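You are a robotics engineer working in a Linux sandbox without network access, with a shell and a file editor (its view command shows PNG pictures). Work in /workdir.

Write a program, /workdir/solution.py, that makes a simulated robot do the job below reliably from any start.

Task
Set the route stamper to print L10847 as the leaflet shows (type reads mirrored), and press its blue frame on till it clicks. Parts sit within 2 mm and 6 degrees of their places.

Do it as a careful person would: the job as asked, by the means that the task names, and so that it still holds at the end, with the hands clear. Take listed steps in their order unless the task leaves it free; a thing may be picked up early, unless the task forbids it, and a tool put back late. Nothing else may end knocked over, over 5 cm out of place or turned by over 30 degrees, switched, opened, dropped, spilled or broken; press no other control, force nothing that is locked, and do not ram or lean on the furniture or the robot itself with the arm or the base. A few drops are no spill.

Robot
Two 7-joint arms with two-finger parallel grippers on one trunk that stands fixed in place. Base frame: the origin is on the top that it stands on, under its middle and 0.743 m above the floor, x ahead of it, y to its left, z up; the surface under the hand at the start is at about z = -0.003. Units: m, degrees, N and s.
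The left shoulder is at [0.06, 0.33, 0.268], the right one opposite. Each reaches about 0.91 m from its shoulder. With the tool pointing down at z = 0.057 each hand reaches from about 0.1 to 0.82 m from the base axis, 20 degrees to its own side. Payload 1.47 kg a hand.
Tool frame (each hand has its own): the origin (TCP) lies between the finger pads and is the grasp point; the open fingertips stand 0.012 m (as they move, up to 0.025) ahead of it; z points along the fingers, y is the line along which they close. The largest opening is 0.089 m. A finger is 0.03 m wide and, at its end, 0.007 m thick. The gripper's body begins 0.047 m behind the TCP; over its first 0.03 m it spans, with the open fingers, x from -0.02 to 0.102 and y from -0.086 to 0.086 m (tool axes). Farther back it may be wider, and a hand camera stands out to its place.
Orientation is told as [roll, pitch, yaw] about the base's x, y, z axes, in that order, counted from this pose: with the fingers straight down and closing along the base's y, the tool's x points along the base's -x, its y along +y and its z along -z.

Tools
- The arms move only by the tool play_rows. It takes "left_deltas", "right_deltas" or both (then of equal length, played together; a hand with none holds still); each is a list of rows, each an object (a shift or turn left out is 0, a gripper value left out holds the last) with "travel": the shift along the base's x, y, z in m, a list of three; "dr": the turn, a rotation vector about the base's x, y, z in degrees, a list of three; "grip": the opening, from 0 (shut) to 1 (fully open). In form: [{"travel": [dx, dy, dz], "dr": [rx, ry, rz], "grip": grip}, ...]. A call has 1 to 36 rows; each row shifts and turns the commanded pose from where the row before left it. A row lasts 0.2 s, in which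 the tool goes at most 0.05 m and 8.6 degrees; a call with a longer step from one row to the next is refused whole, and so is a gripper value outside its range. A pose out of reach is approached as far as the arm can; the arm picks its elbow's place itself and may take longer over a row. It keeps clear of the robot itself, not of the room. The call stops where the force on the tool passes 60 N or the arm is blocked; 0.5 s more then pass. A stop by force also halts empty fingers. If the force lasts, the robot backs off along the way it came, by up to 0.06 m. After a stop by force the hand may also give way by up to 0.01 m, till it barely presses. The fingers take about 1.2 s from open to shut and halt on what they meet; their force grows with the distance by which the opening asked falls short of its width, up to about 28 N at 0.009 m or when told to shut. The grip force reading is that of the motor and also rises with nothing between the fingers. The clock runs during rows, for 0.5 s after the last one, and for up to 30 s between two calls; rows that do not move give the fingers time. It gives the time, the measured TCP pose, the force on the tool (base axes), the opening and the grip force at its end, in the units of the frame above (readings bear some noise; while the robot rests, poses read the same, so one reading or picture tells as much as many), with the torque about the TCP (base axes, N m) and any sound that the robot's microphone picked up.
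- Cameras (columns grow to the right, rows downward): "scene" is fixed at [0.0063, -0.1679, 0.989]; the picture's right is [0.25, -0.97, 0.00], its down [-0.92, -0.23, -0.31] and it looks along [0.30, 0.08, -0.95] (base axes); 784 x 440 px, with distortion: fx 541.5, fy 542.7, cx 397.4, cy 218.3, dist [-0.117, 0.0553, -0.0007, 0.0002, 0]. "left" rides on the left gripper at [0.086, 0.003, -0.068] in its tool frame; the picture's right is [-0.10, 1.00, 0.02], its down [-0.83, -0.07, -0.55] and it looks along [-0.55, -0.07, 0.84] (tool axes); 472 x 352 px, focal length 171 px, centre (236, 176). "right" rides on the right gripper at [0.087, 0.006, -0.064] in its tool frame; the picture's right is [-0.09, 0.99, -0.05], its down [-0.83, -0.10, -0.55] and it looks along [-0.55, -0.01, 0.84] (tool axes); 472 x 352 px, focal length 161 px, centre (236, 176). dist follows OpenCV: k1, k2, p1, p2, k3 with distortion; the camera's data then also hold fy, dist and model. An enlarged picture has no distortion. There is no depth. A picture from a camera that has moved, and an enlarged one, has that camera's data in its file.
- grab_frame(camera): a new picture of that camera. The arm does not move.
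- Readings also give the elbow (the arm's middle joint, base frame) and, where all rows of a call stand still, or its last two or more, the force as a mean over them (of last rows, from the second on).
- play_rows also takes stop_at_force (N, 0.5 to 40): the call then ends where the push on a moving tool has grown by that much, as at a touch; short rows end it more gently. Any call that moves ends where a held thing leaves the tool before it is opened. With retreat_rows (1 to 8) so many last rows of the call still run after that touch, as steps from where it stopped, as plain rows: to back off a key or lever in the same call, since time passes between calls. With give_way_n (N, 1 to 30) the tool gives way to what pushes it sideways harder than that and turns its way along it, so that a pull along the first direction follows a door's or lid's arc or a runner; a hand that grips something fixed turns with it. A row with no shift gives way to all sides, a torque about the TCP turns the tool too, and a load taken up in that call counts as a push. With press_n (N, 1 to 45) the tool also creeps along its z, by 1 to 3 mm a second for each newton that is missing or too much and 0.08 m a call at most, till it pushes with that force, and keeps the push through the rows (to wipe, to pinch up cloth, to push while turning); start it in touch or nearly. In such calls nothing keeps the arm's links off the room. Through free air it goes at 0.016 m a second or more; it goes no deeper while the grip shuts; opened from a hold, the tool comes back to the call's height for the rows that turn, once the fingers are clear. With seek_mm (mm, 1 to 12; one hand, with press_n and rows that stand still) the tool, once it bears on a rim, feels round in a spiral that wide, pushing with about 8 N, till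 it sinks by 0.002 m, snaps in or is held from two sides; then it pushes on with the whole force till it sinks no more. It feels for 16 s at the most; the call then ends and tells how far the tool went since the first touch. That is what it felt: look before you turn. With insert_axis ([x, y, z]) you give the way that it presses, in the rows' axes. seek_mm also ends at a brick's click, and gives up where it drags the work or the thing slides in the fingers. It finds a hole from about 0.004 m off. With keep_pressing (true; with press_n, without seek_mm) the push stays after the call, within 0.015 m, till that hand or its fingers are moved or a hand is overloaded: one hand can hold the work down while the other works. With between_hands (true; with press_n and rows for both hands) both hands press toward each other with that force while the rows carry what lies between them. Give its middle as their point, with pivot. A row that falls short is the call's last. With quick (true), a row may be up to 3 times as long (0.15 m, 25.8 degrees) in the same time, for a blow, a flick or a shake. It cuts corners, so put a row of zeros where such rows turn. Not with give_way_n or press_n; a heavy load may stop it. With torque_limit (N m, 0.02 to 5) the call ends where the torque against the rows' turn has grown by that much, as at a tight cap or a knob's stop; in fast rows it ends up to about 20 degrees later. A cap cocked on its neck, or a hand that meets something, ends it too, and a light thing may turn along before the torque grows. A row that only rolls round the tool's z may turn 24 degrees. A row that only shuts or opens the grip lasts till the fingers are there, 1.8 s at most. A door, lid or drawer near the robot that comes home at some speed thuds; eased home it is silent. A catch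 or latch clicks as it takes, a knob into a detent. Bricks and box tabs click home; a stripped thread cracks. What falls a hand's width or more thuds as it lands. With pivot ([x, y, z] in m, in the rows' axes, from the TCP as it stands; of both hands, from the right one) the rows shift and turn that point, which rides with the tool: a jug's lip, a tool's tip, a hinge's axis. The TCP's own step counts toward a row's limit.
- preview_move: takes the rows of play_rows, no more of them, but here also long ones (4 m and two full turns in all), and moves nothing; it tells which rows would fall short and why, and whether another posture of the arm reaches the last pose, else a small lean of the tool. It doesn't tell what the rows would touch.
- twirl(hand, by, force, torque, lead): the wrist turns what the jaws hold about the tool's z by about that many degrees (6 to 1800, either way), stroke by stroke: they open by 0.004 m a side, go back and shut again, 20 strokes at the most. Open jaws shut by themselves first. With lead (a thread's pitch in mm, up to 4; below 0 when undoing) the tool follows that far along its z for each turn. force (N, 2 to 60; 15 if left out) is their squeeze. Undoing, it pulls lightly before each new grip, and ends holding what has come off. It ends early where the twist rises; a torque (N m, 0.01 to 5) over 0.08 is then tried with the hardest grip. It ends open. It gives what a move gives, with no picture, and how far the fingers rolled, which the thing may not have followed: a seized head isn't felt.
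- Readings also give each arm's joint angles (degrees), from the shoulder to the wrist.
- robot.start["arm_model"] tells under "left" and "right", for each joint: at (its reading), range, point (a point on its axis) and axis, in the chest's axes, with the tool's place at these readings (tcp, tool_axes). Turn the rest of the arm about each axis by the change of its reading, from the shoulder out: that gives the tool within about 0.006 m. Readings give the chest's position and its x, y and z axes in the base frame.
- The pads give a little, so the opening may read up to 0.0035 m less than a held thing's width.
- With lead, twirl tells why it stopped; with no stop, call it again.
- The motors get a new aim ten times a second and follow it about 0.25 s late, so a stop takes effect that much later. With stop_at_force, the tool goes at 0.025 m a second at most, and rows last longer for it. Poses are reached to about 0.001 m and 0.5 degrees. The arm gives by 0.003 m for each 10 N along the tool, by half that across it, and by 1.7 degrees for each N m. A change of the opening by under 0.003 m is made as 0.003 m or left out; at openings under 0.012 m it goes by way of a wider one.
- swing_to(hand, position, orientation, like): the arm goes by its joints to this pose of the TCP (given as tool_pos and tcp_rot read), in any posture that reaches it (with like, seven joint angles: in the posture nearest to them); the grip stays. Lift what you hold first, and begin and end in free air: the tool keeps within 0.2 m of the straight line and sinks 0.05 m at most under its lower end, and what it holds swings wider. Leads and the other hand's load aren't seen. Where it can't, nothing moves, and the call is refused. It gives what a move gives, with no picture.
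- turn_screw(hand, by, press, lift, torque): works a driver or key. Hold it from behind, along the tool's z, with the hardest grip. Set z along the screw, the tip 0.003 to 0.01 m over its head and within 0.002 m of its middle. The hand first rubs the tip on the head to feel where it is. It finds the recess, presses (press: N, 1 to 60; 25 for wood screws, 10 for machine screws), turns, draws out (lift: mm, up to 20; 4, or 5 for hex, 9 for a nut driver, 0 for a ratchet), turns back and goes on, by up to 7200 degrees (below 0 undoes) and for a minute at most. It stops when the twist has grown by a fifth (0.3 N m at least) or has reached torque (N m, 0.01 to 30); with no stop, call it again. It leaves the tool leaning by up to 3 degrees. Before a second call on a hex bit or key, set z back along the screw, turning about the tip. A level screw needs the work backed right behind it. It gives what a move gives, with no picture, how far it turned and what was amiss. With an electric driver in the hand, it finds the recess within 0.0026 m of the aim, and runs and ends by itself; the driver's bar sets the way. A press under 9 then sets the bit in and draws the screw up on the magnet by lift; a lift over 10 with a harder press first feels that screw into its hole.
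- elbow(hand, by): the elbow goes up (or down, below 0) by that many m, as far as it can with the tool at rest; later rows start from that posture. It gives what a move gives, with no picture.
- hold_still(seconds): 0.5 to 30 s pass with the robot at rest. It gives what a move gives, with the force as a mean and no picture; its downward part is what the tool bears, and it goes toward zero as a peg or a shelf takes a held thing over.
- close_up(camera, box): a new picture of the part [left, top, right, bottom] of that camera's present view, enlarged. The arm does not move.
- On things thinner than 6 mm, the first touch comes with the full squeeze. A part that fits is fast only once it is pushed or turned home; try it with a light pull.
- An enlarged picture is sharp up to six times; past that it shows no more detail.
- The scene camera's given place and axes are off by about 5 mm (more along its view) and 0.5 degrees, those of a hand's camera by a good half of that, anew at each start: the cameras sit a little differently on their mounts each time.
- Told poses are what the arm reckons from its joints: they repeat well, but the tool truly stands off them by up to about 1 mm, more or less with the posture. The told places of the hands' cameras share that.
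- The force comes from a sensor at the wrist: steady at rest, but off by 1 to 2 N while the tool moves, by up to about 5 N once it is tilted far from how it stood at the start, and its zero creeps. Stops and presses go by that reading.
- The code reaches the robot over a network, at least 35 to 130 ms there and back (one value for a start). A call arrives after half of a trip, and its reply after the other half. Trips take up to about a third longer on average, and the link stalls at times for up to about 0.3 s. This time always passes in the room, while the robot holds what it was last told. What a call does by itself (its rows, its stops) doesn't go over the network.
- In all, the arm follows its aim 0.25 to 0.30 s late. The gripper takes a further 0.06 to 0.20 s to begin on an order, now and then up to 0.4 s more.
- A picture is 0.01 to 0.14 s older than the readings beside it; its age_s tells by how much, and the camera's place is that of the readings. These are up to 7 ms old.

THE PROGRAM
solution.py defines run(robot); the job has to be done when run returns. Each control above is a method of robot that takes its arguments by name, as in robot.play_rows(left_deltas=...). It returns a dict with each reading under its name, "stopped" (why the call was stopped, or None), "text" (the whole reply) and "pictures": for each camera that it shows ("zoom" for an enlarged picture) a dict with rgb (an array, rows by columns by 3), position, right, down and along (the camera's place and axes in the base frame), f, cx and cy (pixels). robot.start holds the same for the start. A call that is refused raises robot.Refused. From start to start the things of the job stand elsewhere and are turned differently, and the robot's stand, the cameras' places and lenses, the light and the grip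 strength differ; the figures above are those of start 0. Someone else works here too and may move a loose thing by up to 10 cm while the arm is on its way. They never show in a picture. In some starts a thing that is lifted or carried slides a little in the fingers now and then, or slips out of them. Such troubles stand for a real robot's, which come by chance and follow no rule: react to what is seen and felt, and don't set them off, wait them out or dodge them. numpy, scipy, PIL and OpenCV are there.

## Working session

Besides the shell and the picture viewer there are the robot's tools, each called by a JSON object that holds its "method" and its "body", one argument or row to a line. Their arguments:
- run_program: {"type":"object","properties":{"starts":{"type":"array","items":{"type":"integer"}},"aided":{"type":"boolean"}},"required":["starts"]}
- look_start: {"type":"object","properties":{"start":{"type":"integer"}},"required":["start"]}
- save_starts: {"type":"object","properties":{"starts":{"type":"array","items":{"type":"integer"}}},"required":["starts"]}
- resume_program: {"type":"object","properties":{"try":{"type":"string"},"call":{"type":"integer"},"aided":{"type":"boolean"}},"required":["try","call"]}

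Start 0 reads:
clock: 0.0
left_tool_pos: [0.4457, 0.1258, 0.2634]
left_tcp_rot: [0.0, 0.0, 0.0]
left_ft_force: [0.0, 0.0, 0.0]
left_ft_torque: [0.0, 0.0, 0.0]
left_gripper_width: 0.0888
left_grasp_force: 0.1
left_joint angles: [42.2, -7.8, -13.5, 119.4, -2.0, 68.2, -150.5]
left_elbow: [0.0758, 0.3319, 0.565]
right_tool_pos: [0.3525, -0.1704, 0.3244]
right_tcp_rot: [0.0, 0.1, 0.0]
right_ft_force: [0.0, 0.0, 0.0]
right_ft_torque: [0.0, 0.0, 0.0]
right_gripper_width: 0.0888
right_grasp_force: 0.0
right_joint angles: [61.3, -32.0, -24.6, 127.4, -12.9, 82.5, -138.2]
right_elbow: [0.0239, -0.441, 0.5421]
chest position: [0.0001, -0.0001, 0.2679]
chest axes: [[1.0, 0.0, 0.0], [0.0, 1.0, 0.0], [0.0, 0.0, 1.0]]
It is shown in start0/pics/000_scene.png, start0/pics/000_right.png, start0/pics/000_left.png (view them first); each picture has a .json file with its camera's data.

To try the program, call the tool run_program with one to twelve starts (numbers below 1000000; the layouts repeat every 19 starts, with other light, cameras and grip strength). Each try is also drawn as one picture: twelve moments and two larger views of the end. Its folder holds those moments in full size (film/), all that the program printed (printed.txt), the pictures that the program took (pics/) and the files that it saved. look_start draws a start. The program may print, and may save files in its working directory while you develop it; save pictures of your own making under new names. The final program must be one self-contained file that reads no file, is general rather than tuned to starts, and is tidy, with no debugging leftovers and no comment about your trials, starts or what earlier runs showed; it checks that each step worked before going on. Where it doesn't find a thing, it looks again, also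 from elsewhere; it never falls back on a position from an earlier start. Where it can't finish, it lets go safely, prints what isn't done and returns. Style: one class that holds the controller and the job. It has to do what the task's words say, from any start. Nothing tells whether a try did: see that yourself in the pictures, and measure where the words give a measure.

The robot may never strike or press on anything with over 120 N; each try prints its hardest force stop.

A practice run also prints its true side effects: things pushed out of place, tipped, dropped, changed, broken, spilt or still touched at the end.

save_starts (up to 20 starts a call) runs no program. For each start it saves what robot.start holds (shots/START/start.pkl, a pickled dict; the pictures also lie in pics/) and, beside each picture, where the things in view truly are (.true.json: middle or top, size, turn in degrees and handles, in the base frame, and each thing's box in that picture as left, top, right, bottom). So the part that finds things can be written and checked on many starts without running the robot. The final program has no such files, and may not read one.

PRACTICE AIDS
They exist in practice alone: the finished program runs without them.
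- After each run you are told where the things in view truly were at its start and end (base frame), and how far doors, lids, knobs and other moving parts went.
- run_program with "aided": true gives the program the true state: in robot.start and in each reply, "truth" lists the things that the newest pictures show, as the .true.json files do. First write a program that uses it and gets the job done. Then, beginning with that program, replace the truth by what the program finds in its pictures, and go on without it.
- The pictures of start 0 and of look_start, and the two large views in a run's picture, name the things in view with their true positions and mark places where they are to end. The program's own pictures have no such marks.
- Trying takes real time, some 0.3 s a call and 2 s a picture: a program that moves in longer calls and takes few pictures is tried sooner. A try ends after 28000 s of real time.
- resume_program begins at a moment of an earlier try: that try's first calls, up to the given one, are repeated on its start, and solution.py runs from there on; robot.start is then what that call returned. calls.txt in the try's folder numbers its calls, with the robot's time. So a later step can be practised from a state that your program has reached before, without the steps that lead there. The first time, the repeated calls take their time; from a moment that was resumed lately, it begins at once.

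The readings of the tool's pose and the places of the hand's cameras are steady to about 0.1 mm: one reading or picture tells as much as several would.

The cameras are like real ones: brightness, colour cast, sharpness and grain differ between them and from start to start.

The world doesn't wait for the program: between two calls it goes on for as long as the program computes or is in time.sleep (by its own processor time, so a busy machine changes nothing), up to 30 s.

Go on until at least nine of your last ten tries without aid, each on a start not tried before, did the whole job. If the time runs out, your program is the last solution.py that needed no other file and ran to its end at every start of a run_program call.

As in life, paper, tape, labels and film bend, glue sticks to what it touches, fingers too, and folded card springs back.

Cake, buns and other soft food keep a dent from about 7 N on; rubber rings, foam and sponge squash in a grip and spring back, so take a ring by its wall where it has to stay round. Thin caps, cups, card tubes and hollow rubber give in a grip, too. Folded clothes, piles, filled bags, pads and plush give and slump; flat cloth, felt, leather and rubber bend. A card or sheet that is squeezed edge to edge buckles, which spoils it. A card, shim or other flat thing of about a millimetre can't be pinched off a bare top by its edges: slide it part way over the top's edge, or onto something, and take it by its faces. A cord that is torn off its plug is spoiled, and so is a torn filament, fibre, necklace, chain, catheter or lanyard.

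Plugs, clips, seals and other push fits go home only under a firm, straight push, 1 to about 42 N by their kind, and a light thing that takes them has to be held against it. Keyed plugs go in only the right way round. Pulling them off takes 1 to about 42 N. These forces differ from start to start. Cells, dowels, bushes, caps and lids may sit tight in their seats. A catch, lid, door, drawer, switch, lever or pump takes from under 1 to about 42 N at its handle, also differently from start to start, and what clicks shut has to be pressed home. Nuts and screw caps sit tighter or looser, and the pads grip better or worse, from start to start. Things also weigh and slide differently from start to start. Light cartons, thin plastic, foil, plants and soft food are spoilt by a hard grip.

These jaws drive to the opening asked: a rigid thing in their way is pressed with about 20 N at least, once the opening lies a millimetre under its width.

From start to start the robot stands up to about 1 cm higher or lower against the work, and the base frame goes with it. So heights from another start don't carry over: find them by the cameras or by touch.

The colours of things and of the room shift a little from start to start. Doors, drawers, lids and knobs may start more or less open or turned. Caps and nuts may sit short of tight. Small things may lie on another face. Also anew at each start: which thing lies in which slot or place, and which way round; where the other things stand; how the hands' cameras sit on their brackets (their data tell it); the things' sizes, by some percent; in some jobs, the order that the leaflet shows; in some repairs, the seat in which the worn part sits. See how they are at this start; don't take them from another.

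```bash
cd /workdir; ls -laR . | head -50; cat start0/pics/*.json; nproc; free -g
```

```text
.:
total 16
drwxr-xr-x  4 agent agent 4096 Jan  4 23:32 .
drwxr-xr-x 22 root  root  4096 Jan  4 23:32 ..
drwxr-xr-x  2 agent agent 4096 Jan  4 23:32 pics
drwxr-xr-x  3 agent agent 4096 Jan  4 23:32 start0

./pics:
total 8
drwxr-xr-x 2 agent agent 4096 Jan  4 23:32 .
drwxr-xr-x 4 agent agent 4096 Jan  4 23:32 ..

./start0:
total 12
drwxr-xr-x 3 agent agent 4096 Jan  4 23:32 .
drwxr-xr-x 4 agent agent 4096 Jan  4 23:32 ..
drwxr-xr-x 2 agent agent 4096 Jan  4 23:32 pics

./start0/pics:
total 904
drwxr-xr-x 2 agent agent   4096 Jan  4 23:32 .
drwxr-xr-x 3 agent agent   4096 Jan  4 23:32 ..
-rw-r--r-- 1 agent agent    198 Jan  1  1970 000_left.json
-rw-r--r-- 1 agent agent 259256 Jan  1  1970 000_left.png
-rw-r--r-- 1 agent agent    197 Jan  1  1970 000_right.json
-rw-r--r-- 1 agent agent 250315 Jan  1  1970 000_right.png
-rw-r--r-- 1 agent agent    275 Jan  1  1970 000_scene.json
-rw-r--r-- 1 agent agent 387225 Jan  1  1970 000_scene.png
{"position": [0.3599, 0.1278, 0.3326], "right": [0.098, 0.9951, -0.0146], "down": [0.8326, -0.0739, 0.5488], "along": [0.545, -0.0659, -0.8359], "f": 170.9, "cx": 236.0, "cy": 176.0, "age_s": 0.043}{"position": [0.2653, -0.1642, 0.3884], "right": [0.0898, 0.9948, 0.0491], "down": [0.8324, -0.102, 0.5447], "along": [0.5468, -0.008, -0.8372], "f": 160.8, "cx": 236.0, "cy": 176.0, "age_s": 0.02}{"position": [0.0063, -0.1679, 0.989], "right": [0.2464, -0.9692, 0.0], "down": [-0.921, -0.2341, -0.3115], "along": [0.3019, 0.0767, -0.9503], "f": 541.5, "cx": 397.4, "cy": 218.3, "fy": 542.7, "dist": [-0.117, 0.0553, -0.0007, 0.0002, 0], "model": "radial", "age_s": 0.114}2
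               total        used        free      shared  buff/cache   available
Mem:               3           0           3           0           0           3
Swap:              0           0           0
```

View /workdir/start0/pics/000_scene.png

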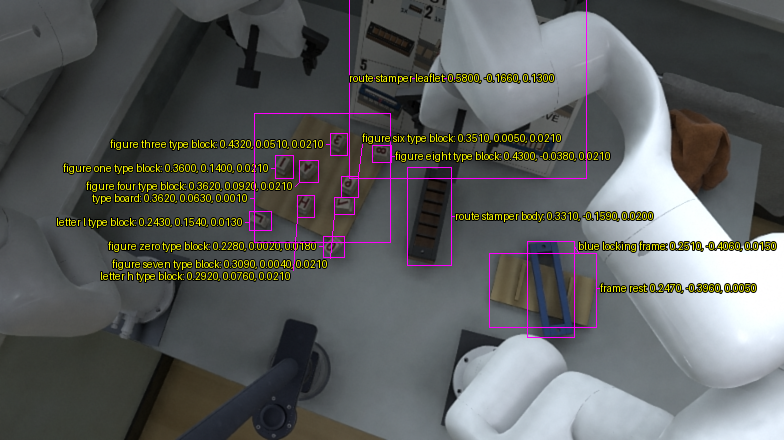

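View /workdir/start0/pics/000_right.png

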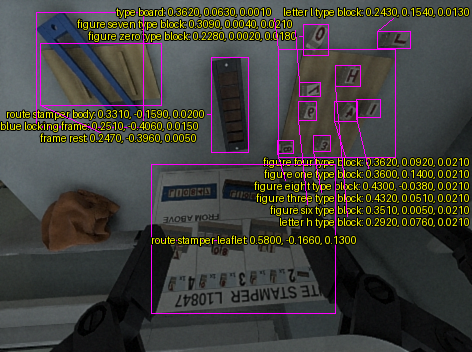

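View /workdir/start0/pics/000_left.png

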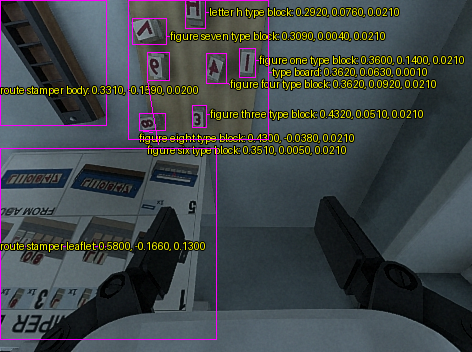

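{"method": "save_starts", "body": {
  "starts": [0,1,2,3,4,5,6,7,8,9,10,11,12,13,14,15,16,17,18]
}}

```text
shots/0: start.pkl, pics/000_scene.true.json, pics/000_right.true.json, pics/000_left.true.json
shots/1: start.pkl, pics/000_scene.true.json, pics/000_right.true.json, pics/000_left.true.json
shots/2: start.pkl, pics/000_scene.true.json, pics/000_right.true.json, pics/000_left.true.json
shots/3: start.pkl, pics/000_scene.true.json, pics/000_right.true.json, pics/000_left.true.json
shots/4: start.pkl, pics/000_scene.true.json, pics/000_right.true.json, pics/000_left.true.json
shots/5: start.pkl, pics/000_scene.true.json, pics/000_right.true.json, pics/000_left.true.json
shots/6: start.pkl, pics/000_scene.true.json, pics/000_right.true.json, pics/000_left.true.json
shots/7: start.pkl, pics/000_scene.true.json, pics/000_right.true.json, pics/000_left.true.json
shots/8: start.pkl, pics/000_scene.true.json, pics/000_right.true.json, pics/000_left.true.json
shots/9: start.pkl, pics/000_scene.true.json, pics/000_right.true.json, pics/000_left.true.json
shots/10: start.pkl, pics/000_scene.true.json, pics/000_right.true.json, pics/000_left.true.json
shots/11: start.pkl, pics/000_scene.true.json, pics/000_right.true.json, pics/000_left.true.json
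shots/12: start.pkl, pics/000_scene.true.json, pics/000_right.true.json, pics/000_left.true.json
shots/13: start.pkl, pics/000_scene.true.json, pics/000_right.true.json, pics/000_left.true.json
shots/14: start.pkl, pics/000_scene.true.json, pics/000_right.true.json, pics/000_left.true.json
shots/15: start.pkl, pics/000_scene.true.json, pics/000_right.true.json, pics/000_left.true.json
shots/16: start.pkl, pics/000_scene.true.json, pics/000_right.true.json, pics/000_left.true.json
shots/17: start.pkl, pics/000_scene.true.json, pics/000_right.true.json, pics/000_left.true.json
shots/18: start.pkl, pics/000_scene.true.json, pics/000_right.true.json, pics/000_left.true.json
```

```bash
cd /workdir; ls -R shots | head -40; cat shots/0/pics/*scene*.true.json
```

```text
shots:
0
1
10
11
12
13
14
15
16
17
18
2
3
4
5
6
7
8
9

shots/0:
pics
start.pkl

shots/0/pics:
000_left.json
000_left.png
000_left.true.json
000_right.json
000_right.png
000_right.true.json
000_scene.json
000_scene.png
000_scene.true.json

shots/1:
pics
start.pkl

{"time_s": 0.0, "things": [{"name": "route stamper body", "centre": [0.331, -0.159, 0.02], "size": [0.175, 0.053, 0.046], "yaw": -179.0, "tilt": 0, "foot_top_z": [-0.003, 0.043], "box": [407, 167, 451, 265]}, {"name": "figure four type block", "centre": [0.362, 0.092, 0.021], "size": [0.019, 0.035, 0.031], "yaw": 63.0, "tilt": 0, "foot_top_z": [0.005, 0.036], "box": [299, 160, 318, 182]}, {"name": "figure zero type block", "centre": [0.228, 0.002, 0.018], "size": [0.019, 0.035, 0.031], "yaw": 60.0, "tilt": 16, "foot_top_z": [-0.003, 0.038], "box": [323, 236, 344, 257]}, {"name": "figure seven type block", "centre": [0.309, 0.004, 0.021], "size": [0.019, 0.035, 0.031], "yaw": 6.0, "tilt": 0, "foot_top_z": [0.005, 0.036], "box": [334, 197, 354, 214]},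 {"name": "figure one type block", "centre": [0.36, 0.14, 0.021], "size": [0.019, 0.035, 0.031], "yaw": -101.0, "tilt": 0, "foot_top_z": [0.005, 0.036], "box": [275, 155, 293, 178]}, {"name": "letter l type block", "centre": [0.243, 0.154, 0.013], "size": [0.019, 0.035, 0.031], "yaw": -9.0, "tilt": 0, "foot_top_z": [-0.003, 0.028], "box": [249, 211, 271, 230]}, {"name": "figure eight type block", "centre": [0.43, -0.038, 0.021], "size": [0.019, 0.035, 0.031], "yaw": 3.0, "tilt": 0, "foot_top_z": [0.005, 0.036], "box": [372, 145, 391, 162]}, {"name": "blue locking frame", "centre": [0.251, -0.406, 0.015], "size": [0.175, 0.053, 0.009], "yaw": 19.0, "tilt": 6, "foot_top_z": [0.004, 0.025], "box": [527, 241, 574, 337]}, {"name": "figure three type block", "centre": [0.432, 0.051, 0.021], "size": [0.019, 0.035, 0.031], "yaw": -100.0, "tilt": 0, "foot_top_z": [0.005, 0.036], "box": [330, 133, 347, 155]}, {"name": "type board", "centre": [0.362, 0.063, 0.001], "size": [0.192, 0.216, 0.008], "yaw": -100.0, "tilt": 0, "foot_top_z": [-0.003, 0.005], "box": [254, 113, 390, 242]}, {"name": "figure six type block", "centre": [0.351, 0.005, 0.021], "size": [0.019, 0.035, 0.031], "yaw": -103.0, "tilt": 0, "foot_top_z": [0.005, 0.036], "box": [341, 176, 358, 197]}, {"name": "letter h type block", "centre": [0.292, 0.076, 0.021], "size": [0.019, 0.035, 0.031], "yaw": -100.0, "tilt": 0, "foot_top_z": [0.005, 0.036], "box": [297, 195, 314, 217]}, {"name": "route stamper leaflet", "centre": [0.58, -0.166, 0.13], "size": [0.42, 0.193, 0.265], "yaw": -94.0, "tilt": 0, "foot_top_z": [-0.003, 0.263], "box": [349, -18, 586, 178]}, {"name": "frame rest", "centre": [0.247, -0.396, 0.005], "size": [0.186, 0.09, 0.016], "yaw": -92.0, "tilt": 0, "foot_top_z": [-0.003, 0.013], "box": [489, 253, 596,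 327]}]}
```

```bash
cd /workdir; cat > /tmp/a.py <<'E'
import json,pickle,numpy as np,cv2
for s in range(19):
    th={}
    for c in ['scene','left','right']:
        for t in json.load(open(f'shots/{s}/pics/000_{c}.true.json'))['things']:
            th.setdefault(t['name'],t).setdefault('cams',[]).append(c[0])
    st=pickle.load(open(f'shots/{s}/start.pkl','rb'))
    print('==',s,st['left_tool_pos'],st['right_tool_pos'],st['pictures']['scene']['position'])
    for n in sorted(th):
        t=th[n]; print('  ',n.replace(' type block',''),t['centre'],t['size'],t['yaw'],t['tilt'],t['foot_top_z'],''.join(t['cams']), {k:v for k,v in t.items() if k not in('name','centre','size','yaw','tilt','foot_top_z','cams','box')} or '')
    if s>5: break
print({k:(v if k!='pictures' else 0) for k,v in st.items()})
E
python3 /tmp/a.py; python3 -c "
import cv2,scipy,PIL,numpy,sys;print(cv2.__version__,scipy.__version__,PIL.__version__,numpy.__version__,sys.version)"; pip list 2>/dev/null; fc-list | head
```

```text
== 0 [0.4457, 0.1258, 0.2634] [0.3525, -0.1704, 0.3244] [ 0.0063 -0.1679  0.989 ]
   blue locking frame [0.251, -0.406, 0.015] [0.175, 0.053, 0.009] 19.0 6 [0.004, 0.025] slr 
   figure eight [0.43, -0.038, 0.021] [0.019, 0.035, 0.031] 3.0 0 [0.005, 0.036] slr 
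   figure four [0.362, 0.092, 0.021] [0.019, 0.035, 0.031] 63.0 0 [0.005, 0.036] slr 
   figure one [0.36, 0.14, 0.021] [0.019, 0.035, 0.031] -101.0 0 [0.005, 0.036] slr 
   figure seven [0.309, 0.004, 0.021] [0.019, 0.035, 0.031] 6.0 0 [0.005, 0.036] slr 
   figure six [0.351, 0.005, 0.021] [0.019, 0.035, 0.031] -103.0 0 [0.005, 0.036] slr 
   figure three [0.432, 0.051, 0.021] [0.019, 0.035, 0.031] -100.0 0 [0.005, 0.036] slr 
   figure zero [0.228, 0.002, 0.018] [0.019, 0.035, 0.031] 60.0 16 [-0.003, 0.038] slr 
   frame rest [0.247, -0.396, 0.005] [0.186, 0.09, 0.016] -92.0 0 [-0.003, 0.013] slr 
   letter h [0.292, 0.076, 0.021] [0.019, 0.035, 0.031] -100.0 0 [0.005, 0.036] slr 
   letter l [0.243, 0.154, 0.013] [0.019, 0.035, 0.031] -9.0 0 [-0.003, 0.028] slr 
   route stamper body [0.331, -0.159, 0.02] [0.175, 0.053, 0.046] -179.0 0 [-0.003, 0.043] slr 
   route stamper leaflet [0.58, -0.166, 0.13] [0.42, 0.193, 0.265] -94.0 0 [-0.003, 0.263] slr 
   type board [0.362, 0.063, 0.001] [0.192, 0.216, 0.008] -100.0 0 [-0.003, 0.005] slr 
== 1 [0.4307, 0.1698, 0.2684] [0.4101, -0.2142, 0.2555] [-0.0965 -0.0204  0.7867]
   blue locking frame [0.236, -0.411, 0.017] [0.185, 0.056, 0.01] 163.0 7 [0.001, 0.033] slr 
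   figure eight [0.348, -0.018, 0.023] [0.02, 0.036, 0.033] 27.0 0 [0.006, 0.039] slr 
   figure four [0.266, 0.131, 0.023] [0.02, 0.036, 0.033] -63.0 0 [0.006, 0.039] slr 
   figure one [0.199, 0.168, 0.02] [0.02, 0.036, 0.033] -12.0 15 [-0.002, 0.041] slr 
   figure seven [0.357, 0.116, 0.023] [0.02, 0.036, 0.033] -137.0 0 [0.006, 0.039] slr 
   figure six [0.284, 0.009, 0.023] [0.02, 0.036, 0.033] -90.0 0 [0.006, 0.039] slr 
   figure three [0.353, 0.071, 0.023] [0.02, 0.036, 0.033] -87.0 0 [0.006, 0.039] slr 
   figure zero [0.201, 0.117, 0.023] [0.02, 0.036, 0.033] -178.0 0 [0.006, 0.039] slr 
   frame rest [0.22, -0.422, 0.007] [0.203, 0.084, 0.017] -90.0 0 [-0.001, 0.016] slr 
   letter h [0.209, 0.062, 0.023] [0.02, 0.036, 0.033] -87.0 0 [0.006, 0.039] slr 
   letter l [0.314, 0.143, 0.023] [0.02, 0.036, 0.033] -93.0 0 [0.006, 0.039] slr 
   route stamper body [0.218, -0.18, 0.023] [0.185, 0.056, 0.049] 2.0 0 [-0.001, 0.047] slr 
   route stamper leaflet [0.512, -0.172, 0.131] [0.42, 0.193, 0.265] -91.0 0 [-0.001, 0.264] slr 
4.12.0 1.16.1 12.3.0 2.3.5 3.13.15 (main, Aug  5 2026, 12:25:43) [GCC 15.3.0]Traceback (most recent call last):
  File "/tmp/a.py", line 10, in <module>
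    t=th[n]; print('  ',n.replace(' type block',''),t['centre'],t['size'],t['yaw'],t['tilt'],t['foot_top_z'],''.join(t['cams']), {k:v for k,v in t.items() if k not in('name','centre','size','yaw','tilt','foot_top_z','cams','box')} or '')
                                                                ~^^^^^^^^
KeyError: 'size'
bash: fc-list: command not found
```

```bash
cd /workdir; mkdir -p v; cat > /tmp/b.py <<'E'
import cv2,numpy as np
for k in range(0,18,6):
    ims=[cv2.imread(f'shots/{s}/pics/000_scene.png') for s in range(k,k+6)]
    cv2.imwrite(f'v/m{k}.png',np.vstack([np.hstack(ims[i:i+2]) for i in (0,2,4)]))
E
python3 /tmp/b.py
```

```text
(no output)
```

View /workdir/v/m0.png

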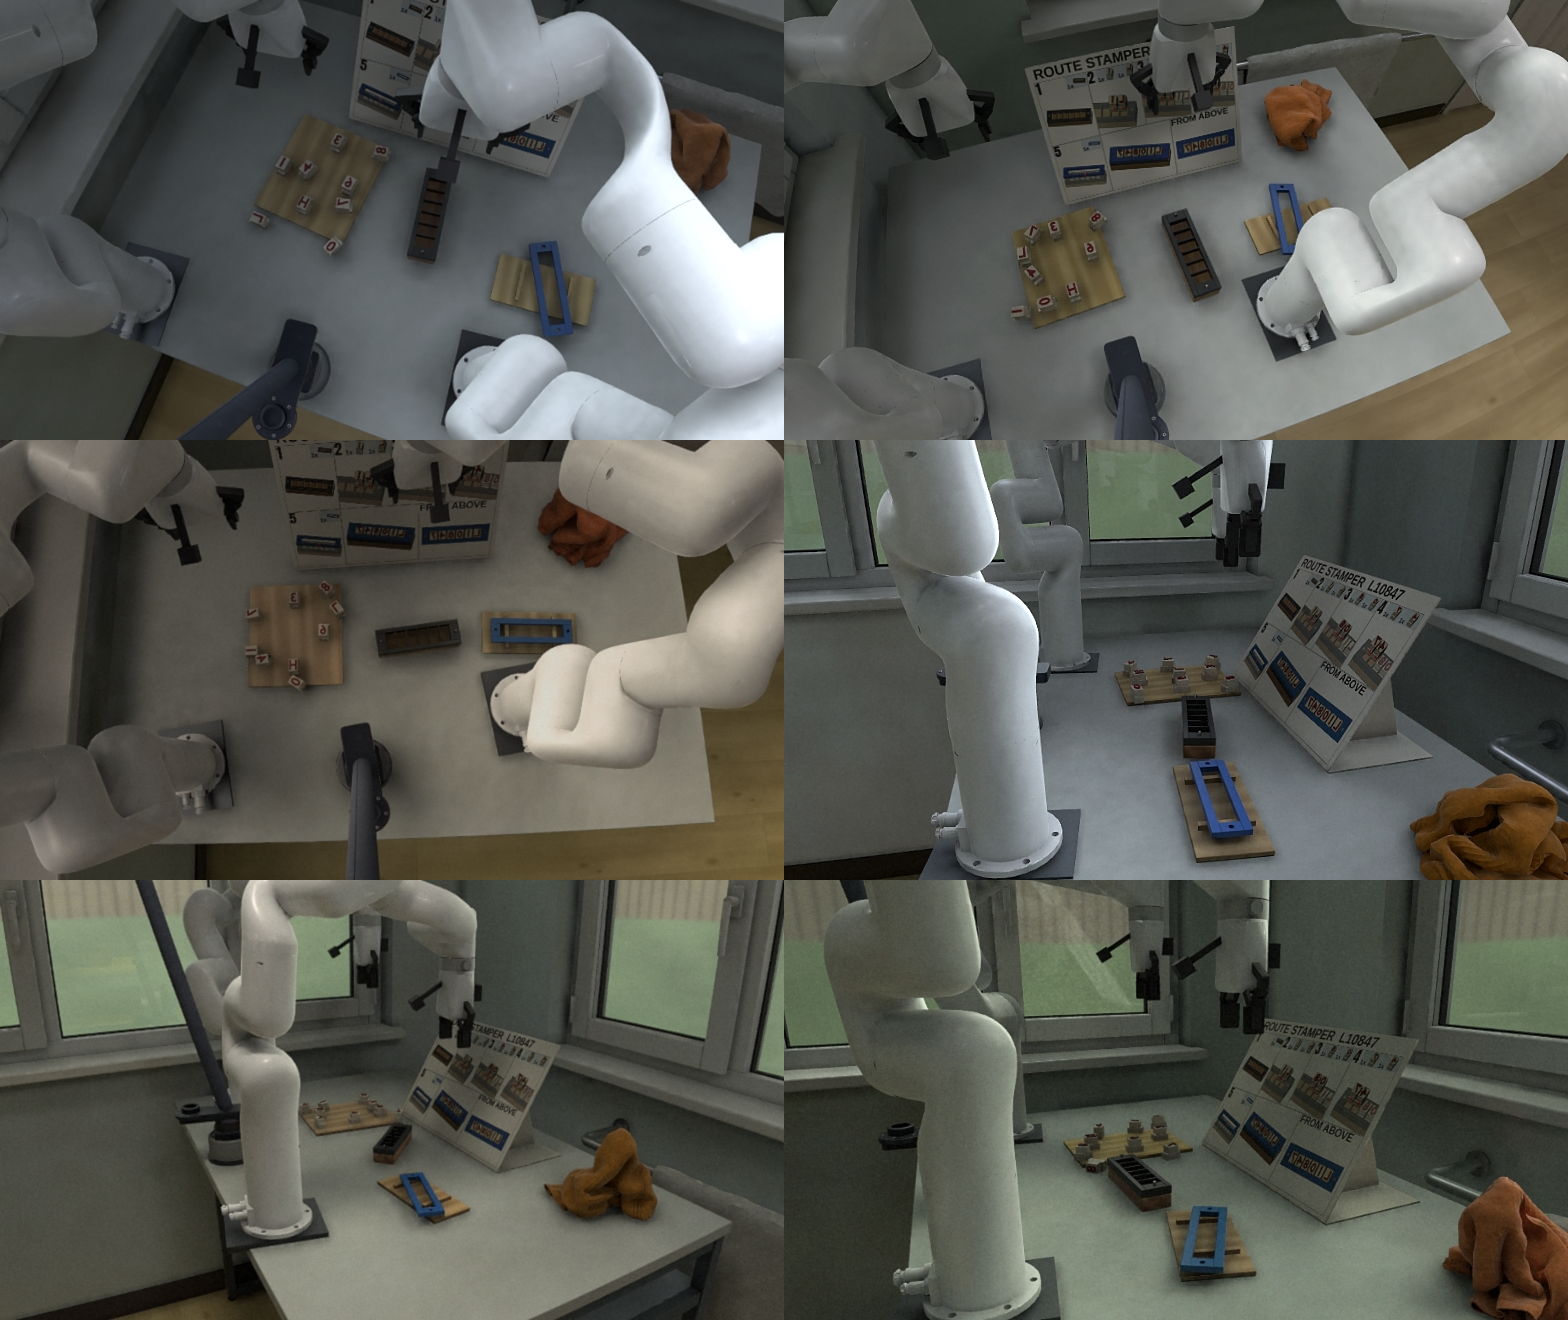

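```bash
cd /workdir; cat > /tmp/a.py <<'E'
import json,pickle,numpy as np,cv2,sys
for s in range(19):
    th={}
    for c in ['scene','left','right']:
        for t in json.load(open(f'shots/{s}/pics/000_{c}.true.json'))['things']:
            th.setdefault(t['name'],t).setdefault('cams',[]).append(c[0])
    st=pickle.load(open(f'shots/{s}/start.pkl','rb'))
    print('==',s,st['left_tool_pos'],st['right_tool_pos'],st['pictures']['scene']['position'],st['pictures']['left']['f'],st['pictures']['right']['f'],st['pictures']['right']['rgb'].shape)
    b=[]
    for n in sorted(th):
        t=th[n]
        if 'block' in n:
            b.append(f"{n.split()[1]}({t['centre'][0]*1000:.0f},{t['centre'][1]*1000:.0f},{t['centre'][2]*1000:.0f};{t['yaw']:.0f}"+(f" T{t['tilt']}" if t['tilt'] else '')+')'); sz=t['size']
        elif 'size' in t: print('  ',n.split()[-1],t['centre'],t['size'],t['yaw'],t['tilt'],t['foot_top_z'])
        else: print(t)
    print('  ',sz,' '.join(b))
print({k:(v if k!='pictures' else 0) for k,v in st.items()})
E
python3 /tmp/a.py
```

```text
== 0 [0.4457, 0.1258, 0.2634] [0.3525, -0.1704, 0.3244] [ 0.0063 -0.1679  0.989 ] 170.9 160.8 (352, 472, 3)
   frame [0.251, -0.406, 0.015] [0.175, 0.053, 0.009] 19.0 6 [0.004, 0.025]
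   rest [0.247, -0.396, 0.005] [0.186, 0.09, 0.016] -92.0 0 [-0.003, 0.013]
   body [0.331, -0.159, 0.02] [0.175, 0.053, 0.046] -179.0 0 [-0.003, 0.043]
   leaflet [0.58, -0.166, 0.13] [0.42, 0.193, 0.265] -94.0 0 [-0.003, 0.263]
   board [0.362, 0.063, 0.001] [0.192, 0.216, 0.008] -100.0 0 [-0.003, 0.005]
   [0.019, 0.035, 0.031] eight(430,-38,21;3) four(362,92,21;63) one(360,140,21;-101) seven(309,4,21;6) six(351,5,21;-103) three(432,51,21;-100) zero(228,2,18;60 T16) h(292,76,21;-100) l(243,154,13;-9)
== 1 [0.4307, 0.1698, 0.2684] [0.4101, -0.2142, 0.2555] [-0.0965 -0.0204  0.7867] 142.5 146.9 (352, 472, 3)
   frame [0.236, -0.411, 0.017] [0.185, 0.056, 0.01] 163.0 7 [0.001, 0.033]
   rest [0.22, -0.422, 0.007] [0.203, 0.084, 0.017] -90.0 0 [-0.001, 0.016]
   body [0.218, -0.18, 0.023] [0.185, 0.056, 0.049] 2.0 0 [-0.001, 0.047]
   leaflet [0.512, -0.172, 0.131] [0.42, 0.193, 0.265] -91.0 0 [-0.001, 0.264]
{'name': 'small orange t-shirt', 'centre': [0.501, -0.565, 0.026], 'corners': [[0.393, -0.543, 0.01], [0.549, -0.701, 0.009], [0.6, -0.631, 0.0], [0.521, -0.483, 0.049]], 'top_z': 0.075, 'own_corners': [[0.442, -0.593, 0.0], [0.456, -0.588, 0.0], [0.549, -0.683, 0.0], [0.447, -0.507, 0.0]], 'lies_open': 0.2, 'neck': [0.585, -0.609, 0.004], 'box': [480, 78, 549, 152], 'cams': ['s', 'l', 'r']}
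   board [0.281, 0.066, 0.003] [0.184, 0.221, 0.008] -87.0 0 [-0.001, 0.006]
   [0.02, 0.036, 0.033] eight(348,-18,23;27) four(266,131,23;-63) one(199,168,20;-12 T15) seven(357,116,23;-137) six(284,9,23;-90) three(353,71,23;-87) zero(201,117,23;-178) h(209,62,23;-87) l(314,143,23;-93)
== 2 [0.4256, 0.1818, 0.2485] [0.4245, -0.1834, 0.243] [-0.007  -0.0343  1.0134] 153.1 175.2 (352, 472, 3)
   frame [0.203, -0.382, 0.012] [0.167, 0.05, 0.009] -101.0 0 [0.008, 0.017]
   rest [0.203, -0.382, 0.0] [0.198, 0.088, 0.016] -101.0 0 [-0.008, 0.008]
   body [0.229, -0.151, 0.014] [0.167, 0.05, 0.044] -92.0 0 [-0.008, 0.036]
   leaflet [0.498, -0.146, 0.125] [0.42, 0.193, 0.265] -96.0 0 [-0.008, 0.257]
{'name': 'small orange t-shirt', 'centre': [0.428, -0.563, 0.019], 'corners': [[0.322, -0.537, -0.006], [0.416, -0.667, -0.003], [0.53, -0.601, 0.005], [0.428, -0.46, -0.004]], 'top_z': 0.091, 'own_corners': [[0.514, -0.549, -0.006], [0.45, -0.508, -0.006], [0.379, -0.486, -0.007], [0.49, -0.641, -0.007]], 'lies_open': 0.21, 'neck': [0.335, -0.56, -0.002], 'box': [537, 47, 630, 129], 'cams': ['s', 'l', 'r']}
   board [0.286, 0.092, -0.004] [0.192, 0.213, 0.008] -99.0 0 [-0.008, 0.0]
   [0.018, 0.033, 0.03] eight(365,14,15;-51) four(241,161,15;180) one(262,180,15;-8) seven(338,168,15;-1) six(277,33,15;-102) three(355,81,15;-99) zero(183,102,15;-40) h(218,102,15;-99) l(318,-1,15;117)
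== 3 [0.4348, 0.3101, 0.2454] [0.3871, -0.06, 0.3211] [ 0.2078 -0.8702  0.4194] 168.0 159.2 (352, 472, 3)
   frame [0.324, -0.272, 0.018] [0.169, 0.051, 0.009] -88.0 0 [0.014, 0.023]
   rest [0.324, -0.272, 0.005] [0.211, 0.095, 0.017] -88.0 0 [-0.003, 0.014]
   body [0.325, -0.055, 0.019] [0.169, 0.051, 0.044] -95.0 0 [-0.003, 0.041]
   leaflet [0.566, 0.02, 0.129] [0.42, 0.193, 0.265] -81.0 0 [-0.003, 0.262]
   board [0.308, 0.176, 0.001] [0.172, 0.235, 0.008] -81.0 0 [-0.003, 0.005]
   [0.019, 0.033, 0.03] eight(414,117,20;-64) four(215,224,20;148) one(317,174,20;90) seven(299,241,20;83) six(317,123,20;-84) three(384,187,20;-81) zero(226,84,20;16) h(233,164,20;-81) l(400,251,20;52)
== 4 [0.405, 0.286, 0.3383] [0.499, -0.0915, 0.2523] [-0.0143 -1.2101  0.5162] 149.5 179.3 (352, 472, 3)
   frame [0.334, -0.327, 0.011] [0.16, 0.048, 0.008] 83.0 0 [0.007, 0.015]
   rest [0.343, -0.308, -0.001] [0.189, 0.085, 0.016] -74.0 0 [-0.009, 0.007]
   body [0.363, -0.074, 0.012] [0.16, 0.048, 0.042] -125.0 0 [-0.009, 0.033]
   leaflet [0.589, -0.039, 0.123] [0.42, 0.193, 0.265] -80.0 0 [-0.009, 0.256]
   board [0.313, 0.167, -0.005] [0.195, 0.231, 0.008] -85.0 0 [-0.009, -0.001]
   [0.018, 0.032, 0.028] eight(381,245,13;-115) four(206,212,13;112) one(257,217,13;-64) seven(432,89,13;152) six(319,107,13;-88) three(388,174,13;-85) zero(394,132,13;98) h(238,160,13;-85) l(224,101,13;12)
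== 5 [0.3826, 0.261, 0.3087] [0.4446, -0.1282, 0.2752] [ 0.1359 -0.8901  0.3457] 162.6 164.8 (352, 472, 3)
   frame [0.338, -0.284, 0.011] [0.169, 0.051, 0.009] -112.0 0 [0.007, 0.015]
   rest [0.344, -0.268, -0.001] [0.186, 0.093, 0.015] -99.0 0 [-0.008, 0.007]
   body [0.288, -0.064, 0.014] [0.169, 0.051, 0.045] -80.0 0 [-0.008, 0.036]
   leaflet [0.592, -0.051, 0.124] [0.42, 0.193, 0.265] -82.0 0 [-0.008, 0.257]
   board [0.311, 0.173, -0.004] [0.166, 0.234, 0.008] -81.0 0 [-0.008, 0.0]
   [0.019, 0.033, 0.03] eight(230,53,1;54 T90) four(261,236,15;163) one(346,252,15;-111) seven(385,82,7;-69) six(319,122,15;-84) three(387,185,15;-81) zero(214,104,15;-110) h(236,161,15;-81) l(407,285,12;-139 T18)
== 6 [0.3953, 0.5295, 0.2874] [0.3849, 0.07, 0.3096] [-0.0942  0.01    0.7867] 145.8 169.6 (352, 472, 3)
   frame [0.371, -0.258, 0.014] [0.159, 0.048, 0.008] 66.0 6 [0.004, 0.024]
   rest [0.389, -0.257, 0.006] [0.2, 0.095, 0.016] -46.0 0 [-0.003, 0.014]
   body [0.285, -0.046, 0.018] [0.159, 0.048, 0.042] 82.0 0 [-0.003, 0.039]
   leaflet [0.445, 0.195, 0.13] [0.42, 0.193, 0.265] -62.0 0 [-0.003, 0.263]
   board [0.198, 0.186, 0.002] [0.172, 0.205, 0.008] -65.0 0 [-0.003, 0.006]
   [0.018, 0.032, 0.028] eight(216,310,12;63) four(236,263,20;-59) one(31,198,12;14) seven(176,254,20;54) six(221,138,20;-68) three(259,215,20;-65) zero(91,99,12;127) h(138,157,20;-65) l(108,236,20;-86)
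== 7 [0.3838, 0.0778, 0.3319] [0.4215, -0.1916, 0.2503] [ 0.0173 -0.1442  1.0072] 180.3 173.0 (352, 472, 3)
   frame [0.21, -0.401, 0.018] [0.177, 0.054, 0.009] 83.0 0 [0.013, 0.023]
   rest [0.195, -0.423, 0.006] [0.217, 0.094, 0.015] -96.0 0 [-0.002, 0.013]
   body [0.249, -0.206, 0.021] [0.177, 0.054, 0.047] 171.0 0 [-0.002, 0.045]
   leaflet [0.516, -0.252, 0.131] [0.42, 0.193, 0.265] -105.0 0 [-0.002, 0.263]
   board [0.352, 0.049, 0.002] [0.183, 0.229, 0.008] -101.0 0 [-0.002, 0.006]
   [0.02, 0.035, 0.031] eight(270,19,21;-64) four(297,145,21;95) one(398,122,21;152) seven(272,-46,18;-24 T16) six(342,-7,21;-104) three(426,35,21;-101) zero(375,88,21;175) h(279,63,21;-101) l(447,73,21;-10)
== 8 [0.3784, 0.5172, 0.3288] [0.4614, 0.0301, 0.2622] [0.0447 0.1062 1.041 ] 170.0 154.1 (352, 472, 3)
   frame [0.216, -0.169, 0.013] [0.182, 0.055, 0.009] -118.0 0 [0.008, 0.017]
   rest [0.216, -0.169, 0.0] [0.204, 0.093, 0.017] -118.0 0 [-0.009, 0.008]
   body [0.314, 0.039, 0.015] [0.182, 0.055, 0.048] -68.0 0 [-0.009, 0.039]
   leaflet [0.573, 0.094, 0.124] [0.42, 0.193, 0.265] -101.0 0 [-0.009, 0.257]
   board [0.366, 0.298, -0.004] [0.184, 0.226, 0.009] -90.0 0 [-0.009, 0.0]
   [0.02, 0.036, 0.032] eight(376,355,16;-51) four(260,334,16;178) one(453,224,16;-18) seven(300,362,16;83) six(366,241,16;-93) three(440,298,16;-90) zero(305,332,16;88) h(292,298,16;-90) l(230,234,8;-25)
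== 9 [0.3695, 0.1291, 0.312] [0.3582, -0.1577, 0.3431] [ 0.0252 -1.2195  0.5459] 161.6 179.6 (352, 472, 3)
   frame [0.366, -0.32, 0.019] [0.168, 0.051, 0.009] -62.0 0 [0.015, 0.024]
   rest [0.354, -0.326, 0.007] [0.208, 0.096, 0.015] -96.0 0 [-0.001, 0.015]
   body [0.289, -0.097, 0.021] [0.168, 0.051, 0.044] -89.0 0 [-0.001, 0.044]
   leaflet [0.558, -0.014, 0.132] [0.42, 0.193, 0.265] -78.0 0 [-0.001, 0.265]
   board [0.295, 0.116, 0.003] [0.176, 0.224, 0.008] -79.0 0 [-0.001, 0.007]
   [0.019, 0.033, 0.03] eight(206,19,22;112) four(253,159,22;-47) one(334,178,22;-75) seven(176,208,14;-90) six(305,63,22;-82) three(367,131,22;-79) zero(320,39,22;-93) h(223,102,22;-79) l(389,74,22;-8)
== 10 [0.393, 0.2443, 0.3361] [0.3803, -0.0941, 0.296] [ 0.058  -0.8761  0.4523] 168.9 151.8 (352, 472, 3)
   frame [0.357, -0.36, 0.018] [0.172, 0.052, 0.009] -83.0 0 [0.013, 0.022]
   rest [0.357, -0.36, 0.004] [0.206, 0.095, 0.017] -83.0 0 [-0.004, 0.013]
   body [0.305, -0.079, 0.019] [0.172, 0.052, 0.045] 93.0 0 [-0.004, 0.041]
   leaflet [0.615, -0.027, 0.129] [0.42, 0.193, 0.265] -76.0 0 [-0.004, 0.261]
   board [0.349, 0.146, 0.0] [0.177, 0.204, 0.008] -83.0 0 [-0.004, 0.004]
   [0.019, 0.034, 0.03] eight(424,37,11;89) four(337,130,19;65) one(293,100,19;-71) seven(243,48,11;27) six(356,91,19;-86) three(415,154,19;-83) zero(378,220,19;22) h(282,137,19;-83) l(336,211,19;27)
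== 11 [0.4122, 0.2099, 0.2491] [0.3685, -0.1334, 0.3071] [-0.048  -0.8527  0.4361] 151.1 180.5 (352, 472, 3)
   frame [0.337, -0.354, 0.021] [0.181, 0.055, 0.009] -99.0 0 [0.016, 0.026]
   rest [0.337, -0.354, 0.008] [0.19, 0.091, 0.017] -99.0 0 [0.0, 0.016]
   body [0.356, -0.125, 0.024] [0.181, 0.055, 0.048] 42.0 0 [0.0, 0.047]
   leaflet [0.589, -0.049, 0.132] [0.42, 0.193, 0.265] -89.0 0 [0.0, 0.265]
   board [0.348, 0.12, 0.004] [0.174, 0.222, 0.008] -88.0 0 [0.0, 0.008]
   [0.02, 0.036, 0.032] eight(455,232,10;89 T90) four(242,137,24;-164) one(458,58,24;-16) seven(373,155,24;19) six(349,66,24;-91) three(420,122,24;-88) zero(342,130,24;-160) h(275,118,24;-88) l(261,186,24;25)
== 12 [0.3358, 0.2019, 0.3525] [0.3597, -0.1563, 0.3222] [-0.0789 -0.0785  0.9754] 175.7 179.2 (352, 472, 3)
   frame [0.245, -0.386, 0.019] [0.178, 0.054, 0.009] -108.0 0 [0.015, 0.024]
   rest [0.245, -0.386, 0.006] [0.213, 0.091, 0.017] -108.0 0 [-0.002, 0.015]
   body [0.286, -0.088, 0.021] [0.178, 0.054, 0.047] 2.0 0 [-0.002, 0.045]
   leaflet [0.557, -0.136, 0.13] [0.42, 0.193, 0.265] -97.0 0 [-0.002, 0.263]
   board [0.334, 0.091, 0.002] [0.17, 0.224, 0.008] -93.0 0 [-0.002, 0.006]
   [0.02, 0.035, 0.032] eight(270,145,22;91) four(286,34,22;160) one(325,146,22;-20) seven(356,89,22;85) six(331,38,22;-96) three(407,88,22;-93) zero(249,-7,18;-6 T17) h(260,95,22;-93) l(433,160,22;-66)
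== 13 [0.4621, 0.43, 0.3231] [0.4604, 0.0479, 0.2529] [-0.0442 -0.125   0.9892] 150.9 149.1 (352, 472, 3)
   frame [0.202, -0.192, 0.007] [0.165, 0.05, 0.009] -61.0 6 [-0.004, 0.019]
   rest [0.228, -0.198, -0.001] [0.196, 0.087, 0.016] -117.0 0 [-0.009, 0.007]
   body [0.262, 0.014, 0.013] [0.165, 0.05, 0.043] -123.0 0 [-0.009, 0.034]
   leaflet [0.569, 0.096, 0.123] [0.42, 0.193, 0.265] -97.0 0 [-0.009, 0.256]
   board [0.362, 0.289, -0.005] [0.184, 0.229, 0.008] -100.0 0 [-0.009, -0.001]
   [0.018, 0.033, 0.029] eight(342,165,5;83) four(267,379,13;36) one(258,224,13;180) seven(437,347,13;-91) six(352,233,13;-103) three(435,276,13;-100) zero(366,290,13;179) h(288,302,13;-100) l(418,202,13;-70)
== 14 [0.3769, 0.2689, 0.3181] [0.3856, -0.0661, 0.3255] [0.0541 0.3795 0.8893] 170.6 157.2 (352, 472, 3)
   frame [0.232, -0.359, 0.016] [0.179, 0.054, 0.009] -115.0 0 [0.012, 0.021]
   body [0.305, -0.09, 0.018] [0.179, 0.054, 0.047] -3.0 0 [-0.005, 0.042]
   leaflet [0.562, -0.201, 0.127] [0.42, 0.193, 0.265] -99.0 0 [-0.005, 0.26]
   board [0.354, 0.101, -0.001] [0.192, 0.214, 0.008] -92.0 0 [-0.005, 0.003]
   [0.02, 0.035, 0.032] eight(260,63,19;-56) four(235,170,15;60 T15) one(435,176,19;-154) seven(411,15,19;-69) six(352,41,19;-95) three(424,98,19;-92) zero(361,176,19;47) h(284,103,19;-92) l(297,29,19;85)
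== 15 [0.3994, 0.2345, 0.3058] [0.4424, -0.136, 0.2431] [-0.0818  0.0948  0.9738] 166.7 154.1 (352, 472, 3)
   frame [0.239, -0.36, 0.014] [0.173, 0.052, 0.009] 135.0 0 [0.01, 0.019]
   rest [0.238, -0.349, 0.001] [0.187, 0.084, 0.017] -81.0 0 [-0.007, 0.01]
   body [0.235, -0.123, 0.015] [0.173, 0.052, 0.046] -121.0 0 [-0.007, 0.038]
   leaflet [0.495, -0.116, 0.125] [0.42, 0.193, 0.265] -87.0 0 [-0.007, 0.258]
   board [0.249, 0.082, -0.004] [0.186, 0.205, 0.008] -79.0 0 [-0.007, 0.0]
   [0.019, 0.034, 0.031] eight(361,146,8;42) four(129,-31,8;-81) one(195,139,16;124) seven(269,114,16;148) six(260,25,16;-82) three(315,95,16;-79) zero(250,2,16;81) h(183,69,16;-79) l(238,68,16;-149)
== 16 [0.4142, 0.4888, 0.2633] [0.5189, 0.0216, 0.2579] [-0.0227 -0.0531  1.0797] 174.0 147.0 (352, 472, 3)
   frame [0.342, -0.267, 0.014] [0.181, 0.055, 0.009] -6.0 7 [0.003, 0.025]
   rest [0.347, -0.248, 0.005] [0.212, 0.088, 0.017] -76.0 0 [-0.004, 0.013]
   body [0.258, -0.041, 0.02] [0.181, 0.055, 0.048] -77.0 0 [-0.004, 0.044]
   leaflet [0.55, 0.036, 0.129] [0.42, 0.193, 0.265] -75.0 0 [-0.004, 0.262]
   board [0.257, 0.211, 0.0] [0.191, 0.232, 0.008] -73.0 0 [-0.004, 0.005]
   [0.02, 0.036, 0.032] eight(366,127,12;-63) four(261,297,21;70) one(153,212,21;-163) seven(254,230,21;5) six(275,154,21;-76) three(330,233,21;-73) zero(199,288,21;-80) h(185,189,21;-73) l(340,197,21;96)
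== 17 [0.4121, 0.2111, 0.2574] [0.3561, -0.1628, 0.3279] [ 0.0143 -0.1268  0.963 ] 157.8 151.5 (352, 472, 3)
   frame [0.256, -0.331, 0.013] [0.176, 0.053, 0.009] 171.0 6 [0.002, 0.023]
   rest [0.253, -0.346, 0.004] [0.198, 0.094, 0.015] -120.0 0 [-0.004, 0.011]
   body [0.334, -0.144, 0.019] [0.176, 0.053, 0.046] 139.0 0 [-0.004, 0.042]
   leaflet [0.58, -0.168, 0.128] [0.42, 0.193, 0.265] -99.0 0 [-0.004, 0.261]
   board [0.357, 0.095, 0.0] [0.173, 0.211, 0.008] -98.0 0 [-0.004, 0.004]
   [0.019, 0.035, 0.031] eight(228,147,6;132 T90) four(254,204,11;-70) one(349,97,19;138) seven(341,214,11;58) six(350,42,19;-101) three(426,86,19;-98) zero(293,32,19;92) h(289,105,19;-98) l(235,61,16;72 T19)
== 18 [0.3691, 0.392, 0.3352] [0.5038, 0.0362, 0.2689] [-0.1157  0.0557  0.9868] 174.4 169.0 (352, 472, 3)
   frame [0.223, -0.232, 0.016] [0.159, 0.048, 0.008] -97.0 0 [0.012, 0.02]
   body [0.195, -0.007, 0.017] [0.159, 0.048, 0.042] 168.0 0 [-0.004, 0.038]
   leaflet [0.494, -0.027, 0.129] [0.42, 0.193, 0.265] -82.0 0 [-0.004, 0.262]
   board [0.237, 0.146, 0.0] [0.181, 0.215, 0.008] -85.0 0 [-0.004, 0.004]
   [0.018, 0.032, 0.028] eight(189,183,18;73) four(281,222,18;-168) one(252,142,18;-56) seven(151,72,18;170) six(243,90,18;-88) three(308,153,18;-85) zero(200,94,18;11) h(167,140,18;-85) l(330,215,18;-39)
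{'stopped': None, 'text': 'clock: 0.0\nleft_tool_pos: [0.3691, 0.392, 0.3352]\nleft_tcp_rot: [0.0, 0.0, -0.1]\nleft_ft_force: [0.0, 0.0, 0.0]\nleft_ft_torque: [0.0, 0.0, 0.0]\nleft_gripper_width: 0.0889\nleft_grasp_force: 0.0\nleft_joint angles: [-48.1, -36.7, 25.9, 127.9, 15.2, 86.0, 152.1]\nleft_elbow: [-0.0149, 0.2131, 0.531]\nright_tool_pos: [0.5038, 0.0362, 0.2689]\nright_tcp_rot: [0.0, 0.0, 0.0]\nright_ft_force: [0.0, 0.0, 0.0]\nright_ft_torque: [0.0, 0.0, 0.0]\nright_gripper_width: 0.0889\nright_grasp_force: 0.0\nright_joint angles: [28.5, 20.2, 13.7, 84.6, -4.9, 75.8, -137.4]\nright_elbow: [0.1851, -0.2479, 0.525]\nchest position: [0.0002, 0.0001, 0.2679]\nchest axes: [[1.0, -0.0002, 0.0], [0.0002, 1.0, 0.0], [0.0, 0.0, 1.0]]', 'clock': 0.0, 'left_tool_pos': [0.3691, 0.392, 0.3352], 'left_tcp_rot': [0.0, 0.0, -0.1], 'left_ft_force': [0.0, 0.0, 0.0], 'left_ft_torque': [0.0, 0.0, 0.0], 'left_gripper_width': 0.0889, 'left_grasp_force': 0.0, 'left_joint angles': [-48.1, -36.7, 25.9, 127.9, 15.2, 86.0, 152.1], 'left_elbow': [-0.0149, 0.2131, 0.531], 'right_tool_pos': [0.5038, 0.0362, 0.2689], 'right_tcp_rot': [0.0, 0.0, 0.0], 'right_ft_force': [0.0, 0.0, 0.0], 'right_ft_torque': [0.0, 0.0, 0.0], 'right_gripper_width': 0.0889, 'right_grasp_force': 0.0, 'right_joint angles': [28.5, 20.2, 13.7, 84.6, -4.9, 75.8, -137.4], 'right_elbow': [0.1851, -0.2479, 0.525], 'chest position': [0.0002, 0.0001, 0.2679], 'chest axes': [[1.0, -0.0002, 0.0], [0.0002, 1.0, 0.0], [0.0, 0.0, 1.0]], 'pictures': 0, 'arm_model': {'left': {'at': [-48.07, -36.68, 25.94, 127.94, 15.2, 85.98, 152.11], 'range': [[-175.0, 175.0], [-116.0, 118.0], [-175.0, 175.0], [-3.0, 181.0], [-175.0, 175.0], [-95.0, 178.0], [-175.0, 175.0]], 'point': [[0.06, 0.33, 0.0], [0.06, 0.33, 0.0], [-0.0569, 0.1998, 0.235],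 [-0.0146, 0.2126, 0.2632], [0.3016, 0.3567, 0.3141], [0.3016, 0.3567, 0.3141], [0.3689, 0.3922, 0.2171]], 'axis': [[0.0, 0.0, -1.0], [-0.744, 0.6682, 0.0], [0.3991, 0.4444, -0.802], [-0.4347, 0.8618, 0.2613], [-0.8821, -0.466, 0.0694], [-0.4671, 0.8842, -0.0003], [-0.0008, -0.0001, 1.0]], 'slides': [False, False, False, False, False, False, False], 'tcp': [0.369, 0.3922, 0.0673], 'tool_axes': [[-1.0, 0.0008, -0.0008], [0.0008, 1.0, 0.0001], [0.0008, 0.0001, -1.0]]}, 'right': {'at': [28.49, 20.23, 13.74, 84.6, -4.86, 75.75, -137.37], 'range': [[-175.0, 175.0], [-116.0, 118.0], [-175.0, 175.0], [-3.0, 181.0], [-175.0, 175.0], [-95.0, 178.0], [-175.0, 175.0]], 'point': [[0.06, -0.33, 0.0], [0.06, -0.33, 0.0], [0.1491, -0.2817, 0.275], [0.1852, -0.2479, 0.2573], [0.4479, -0.0151, 0.2479], [0.4479, -0.0151, 0.2479], [0.5039, 0.0363, 0.1509]], 'axis': [[0.0, 0.0, 1.0], [-0.4769, 0.8789, 0.0], [0.3039, 0.1649, 0.9383], [-0.6591, 0.7475, 0.0821], [0.7134, 0.6561, -0.2461], [-0.6769, 0.736, 0.0], [0.0, 0.0, -1.0]], 'slides': [False, False, False, False, False, False, False], 'tcp': [0.5039, 0.0363, 0.0011], 'tool_axes': [[-1.0, 0.0005, 0.0], [0.0005, 1.0, 0.0], [0.0, 0.0, -1.0]]}}}
```

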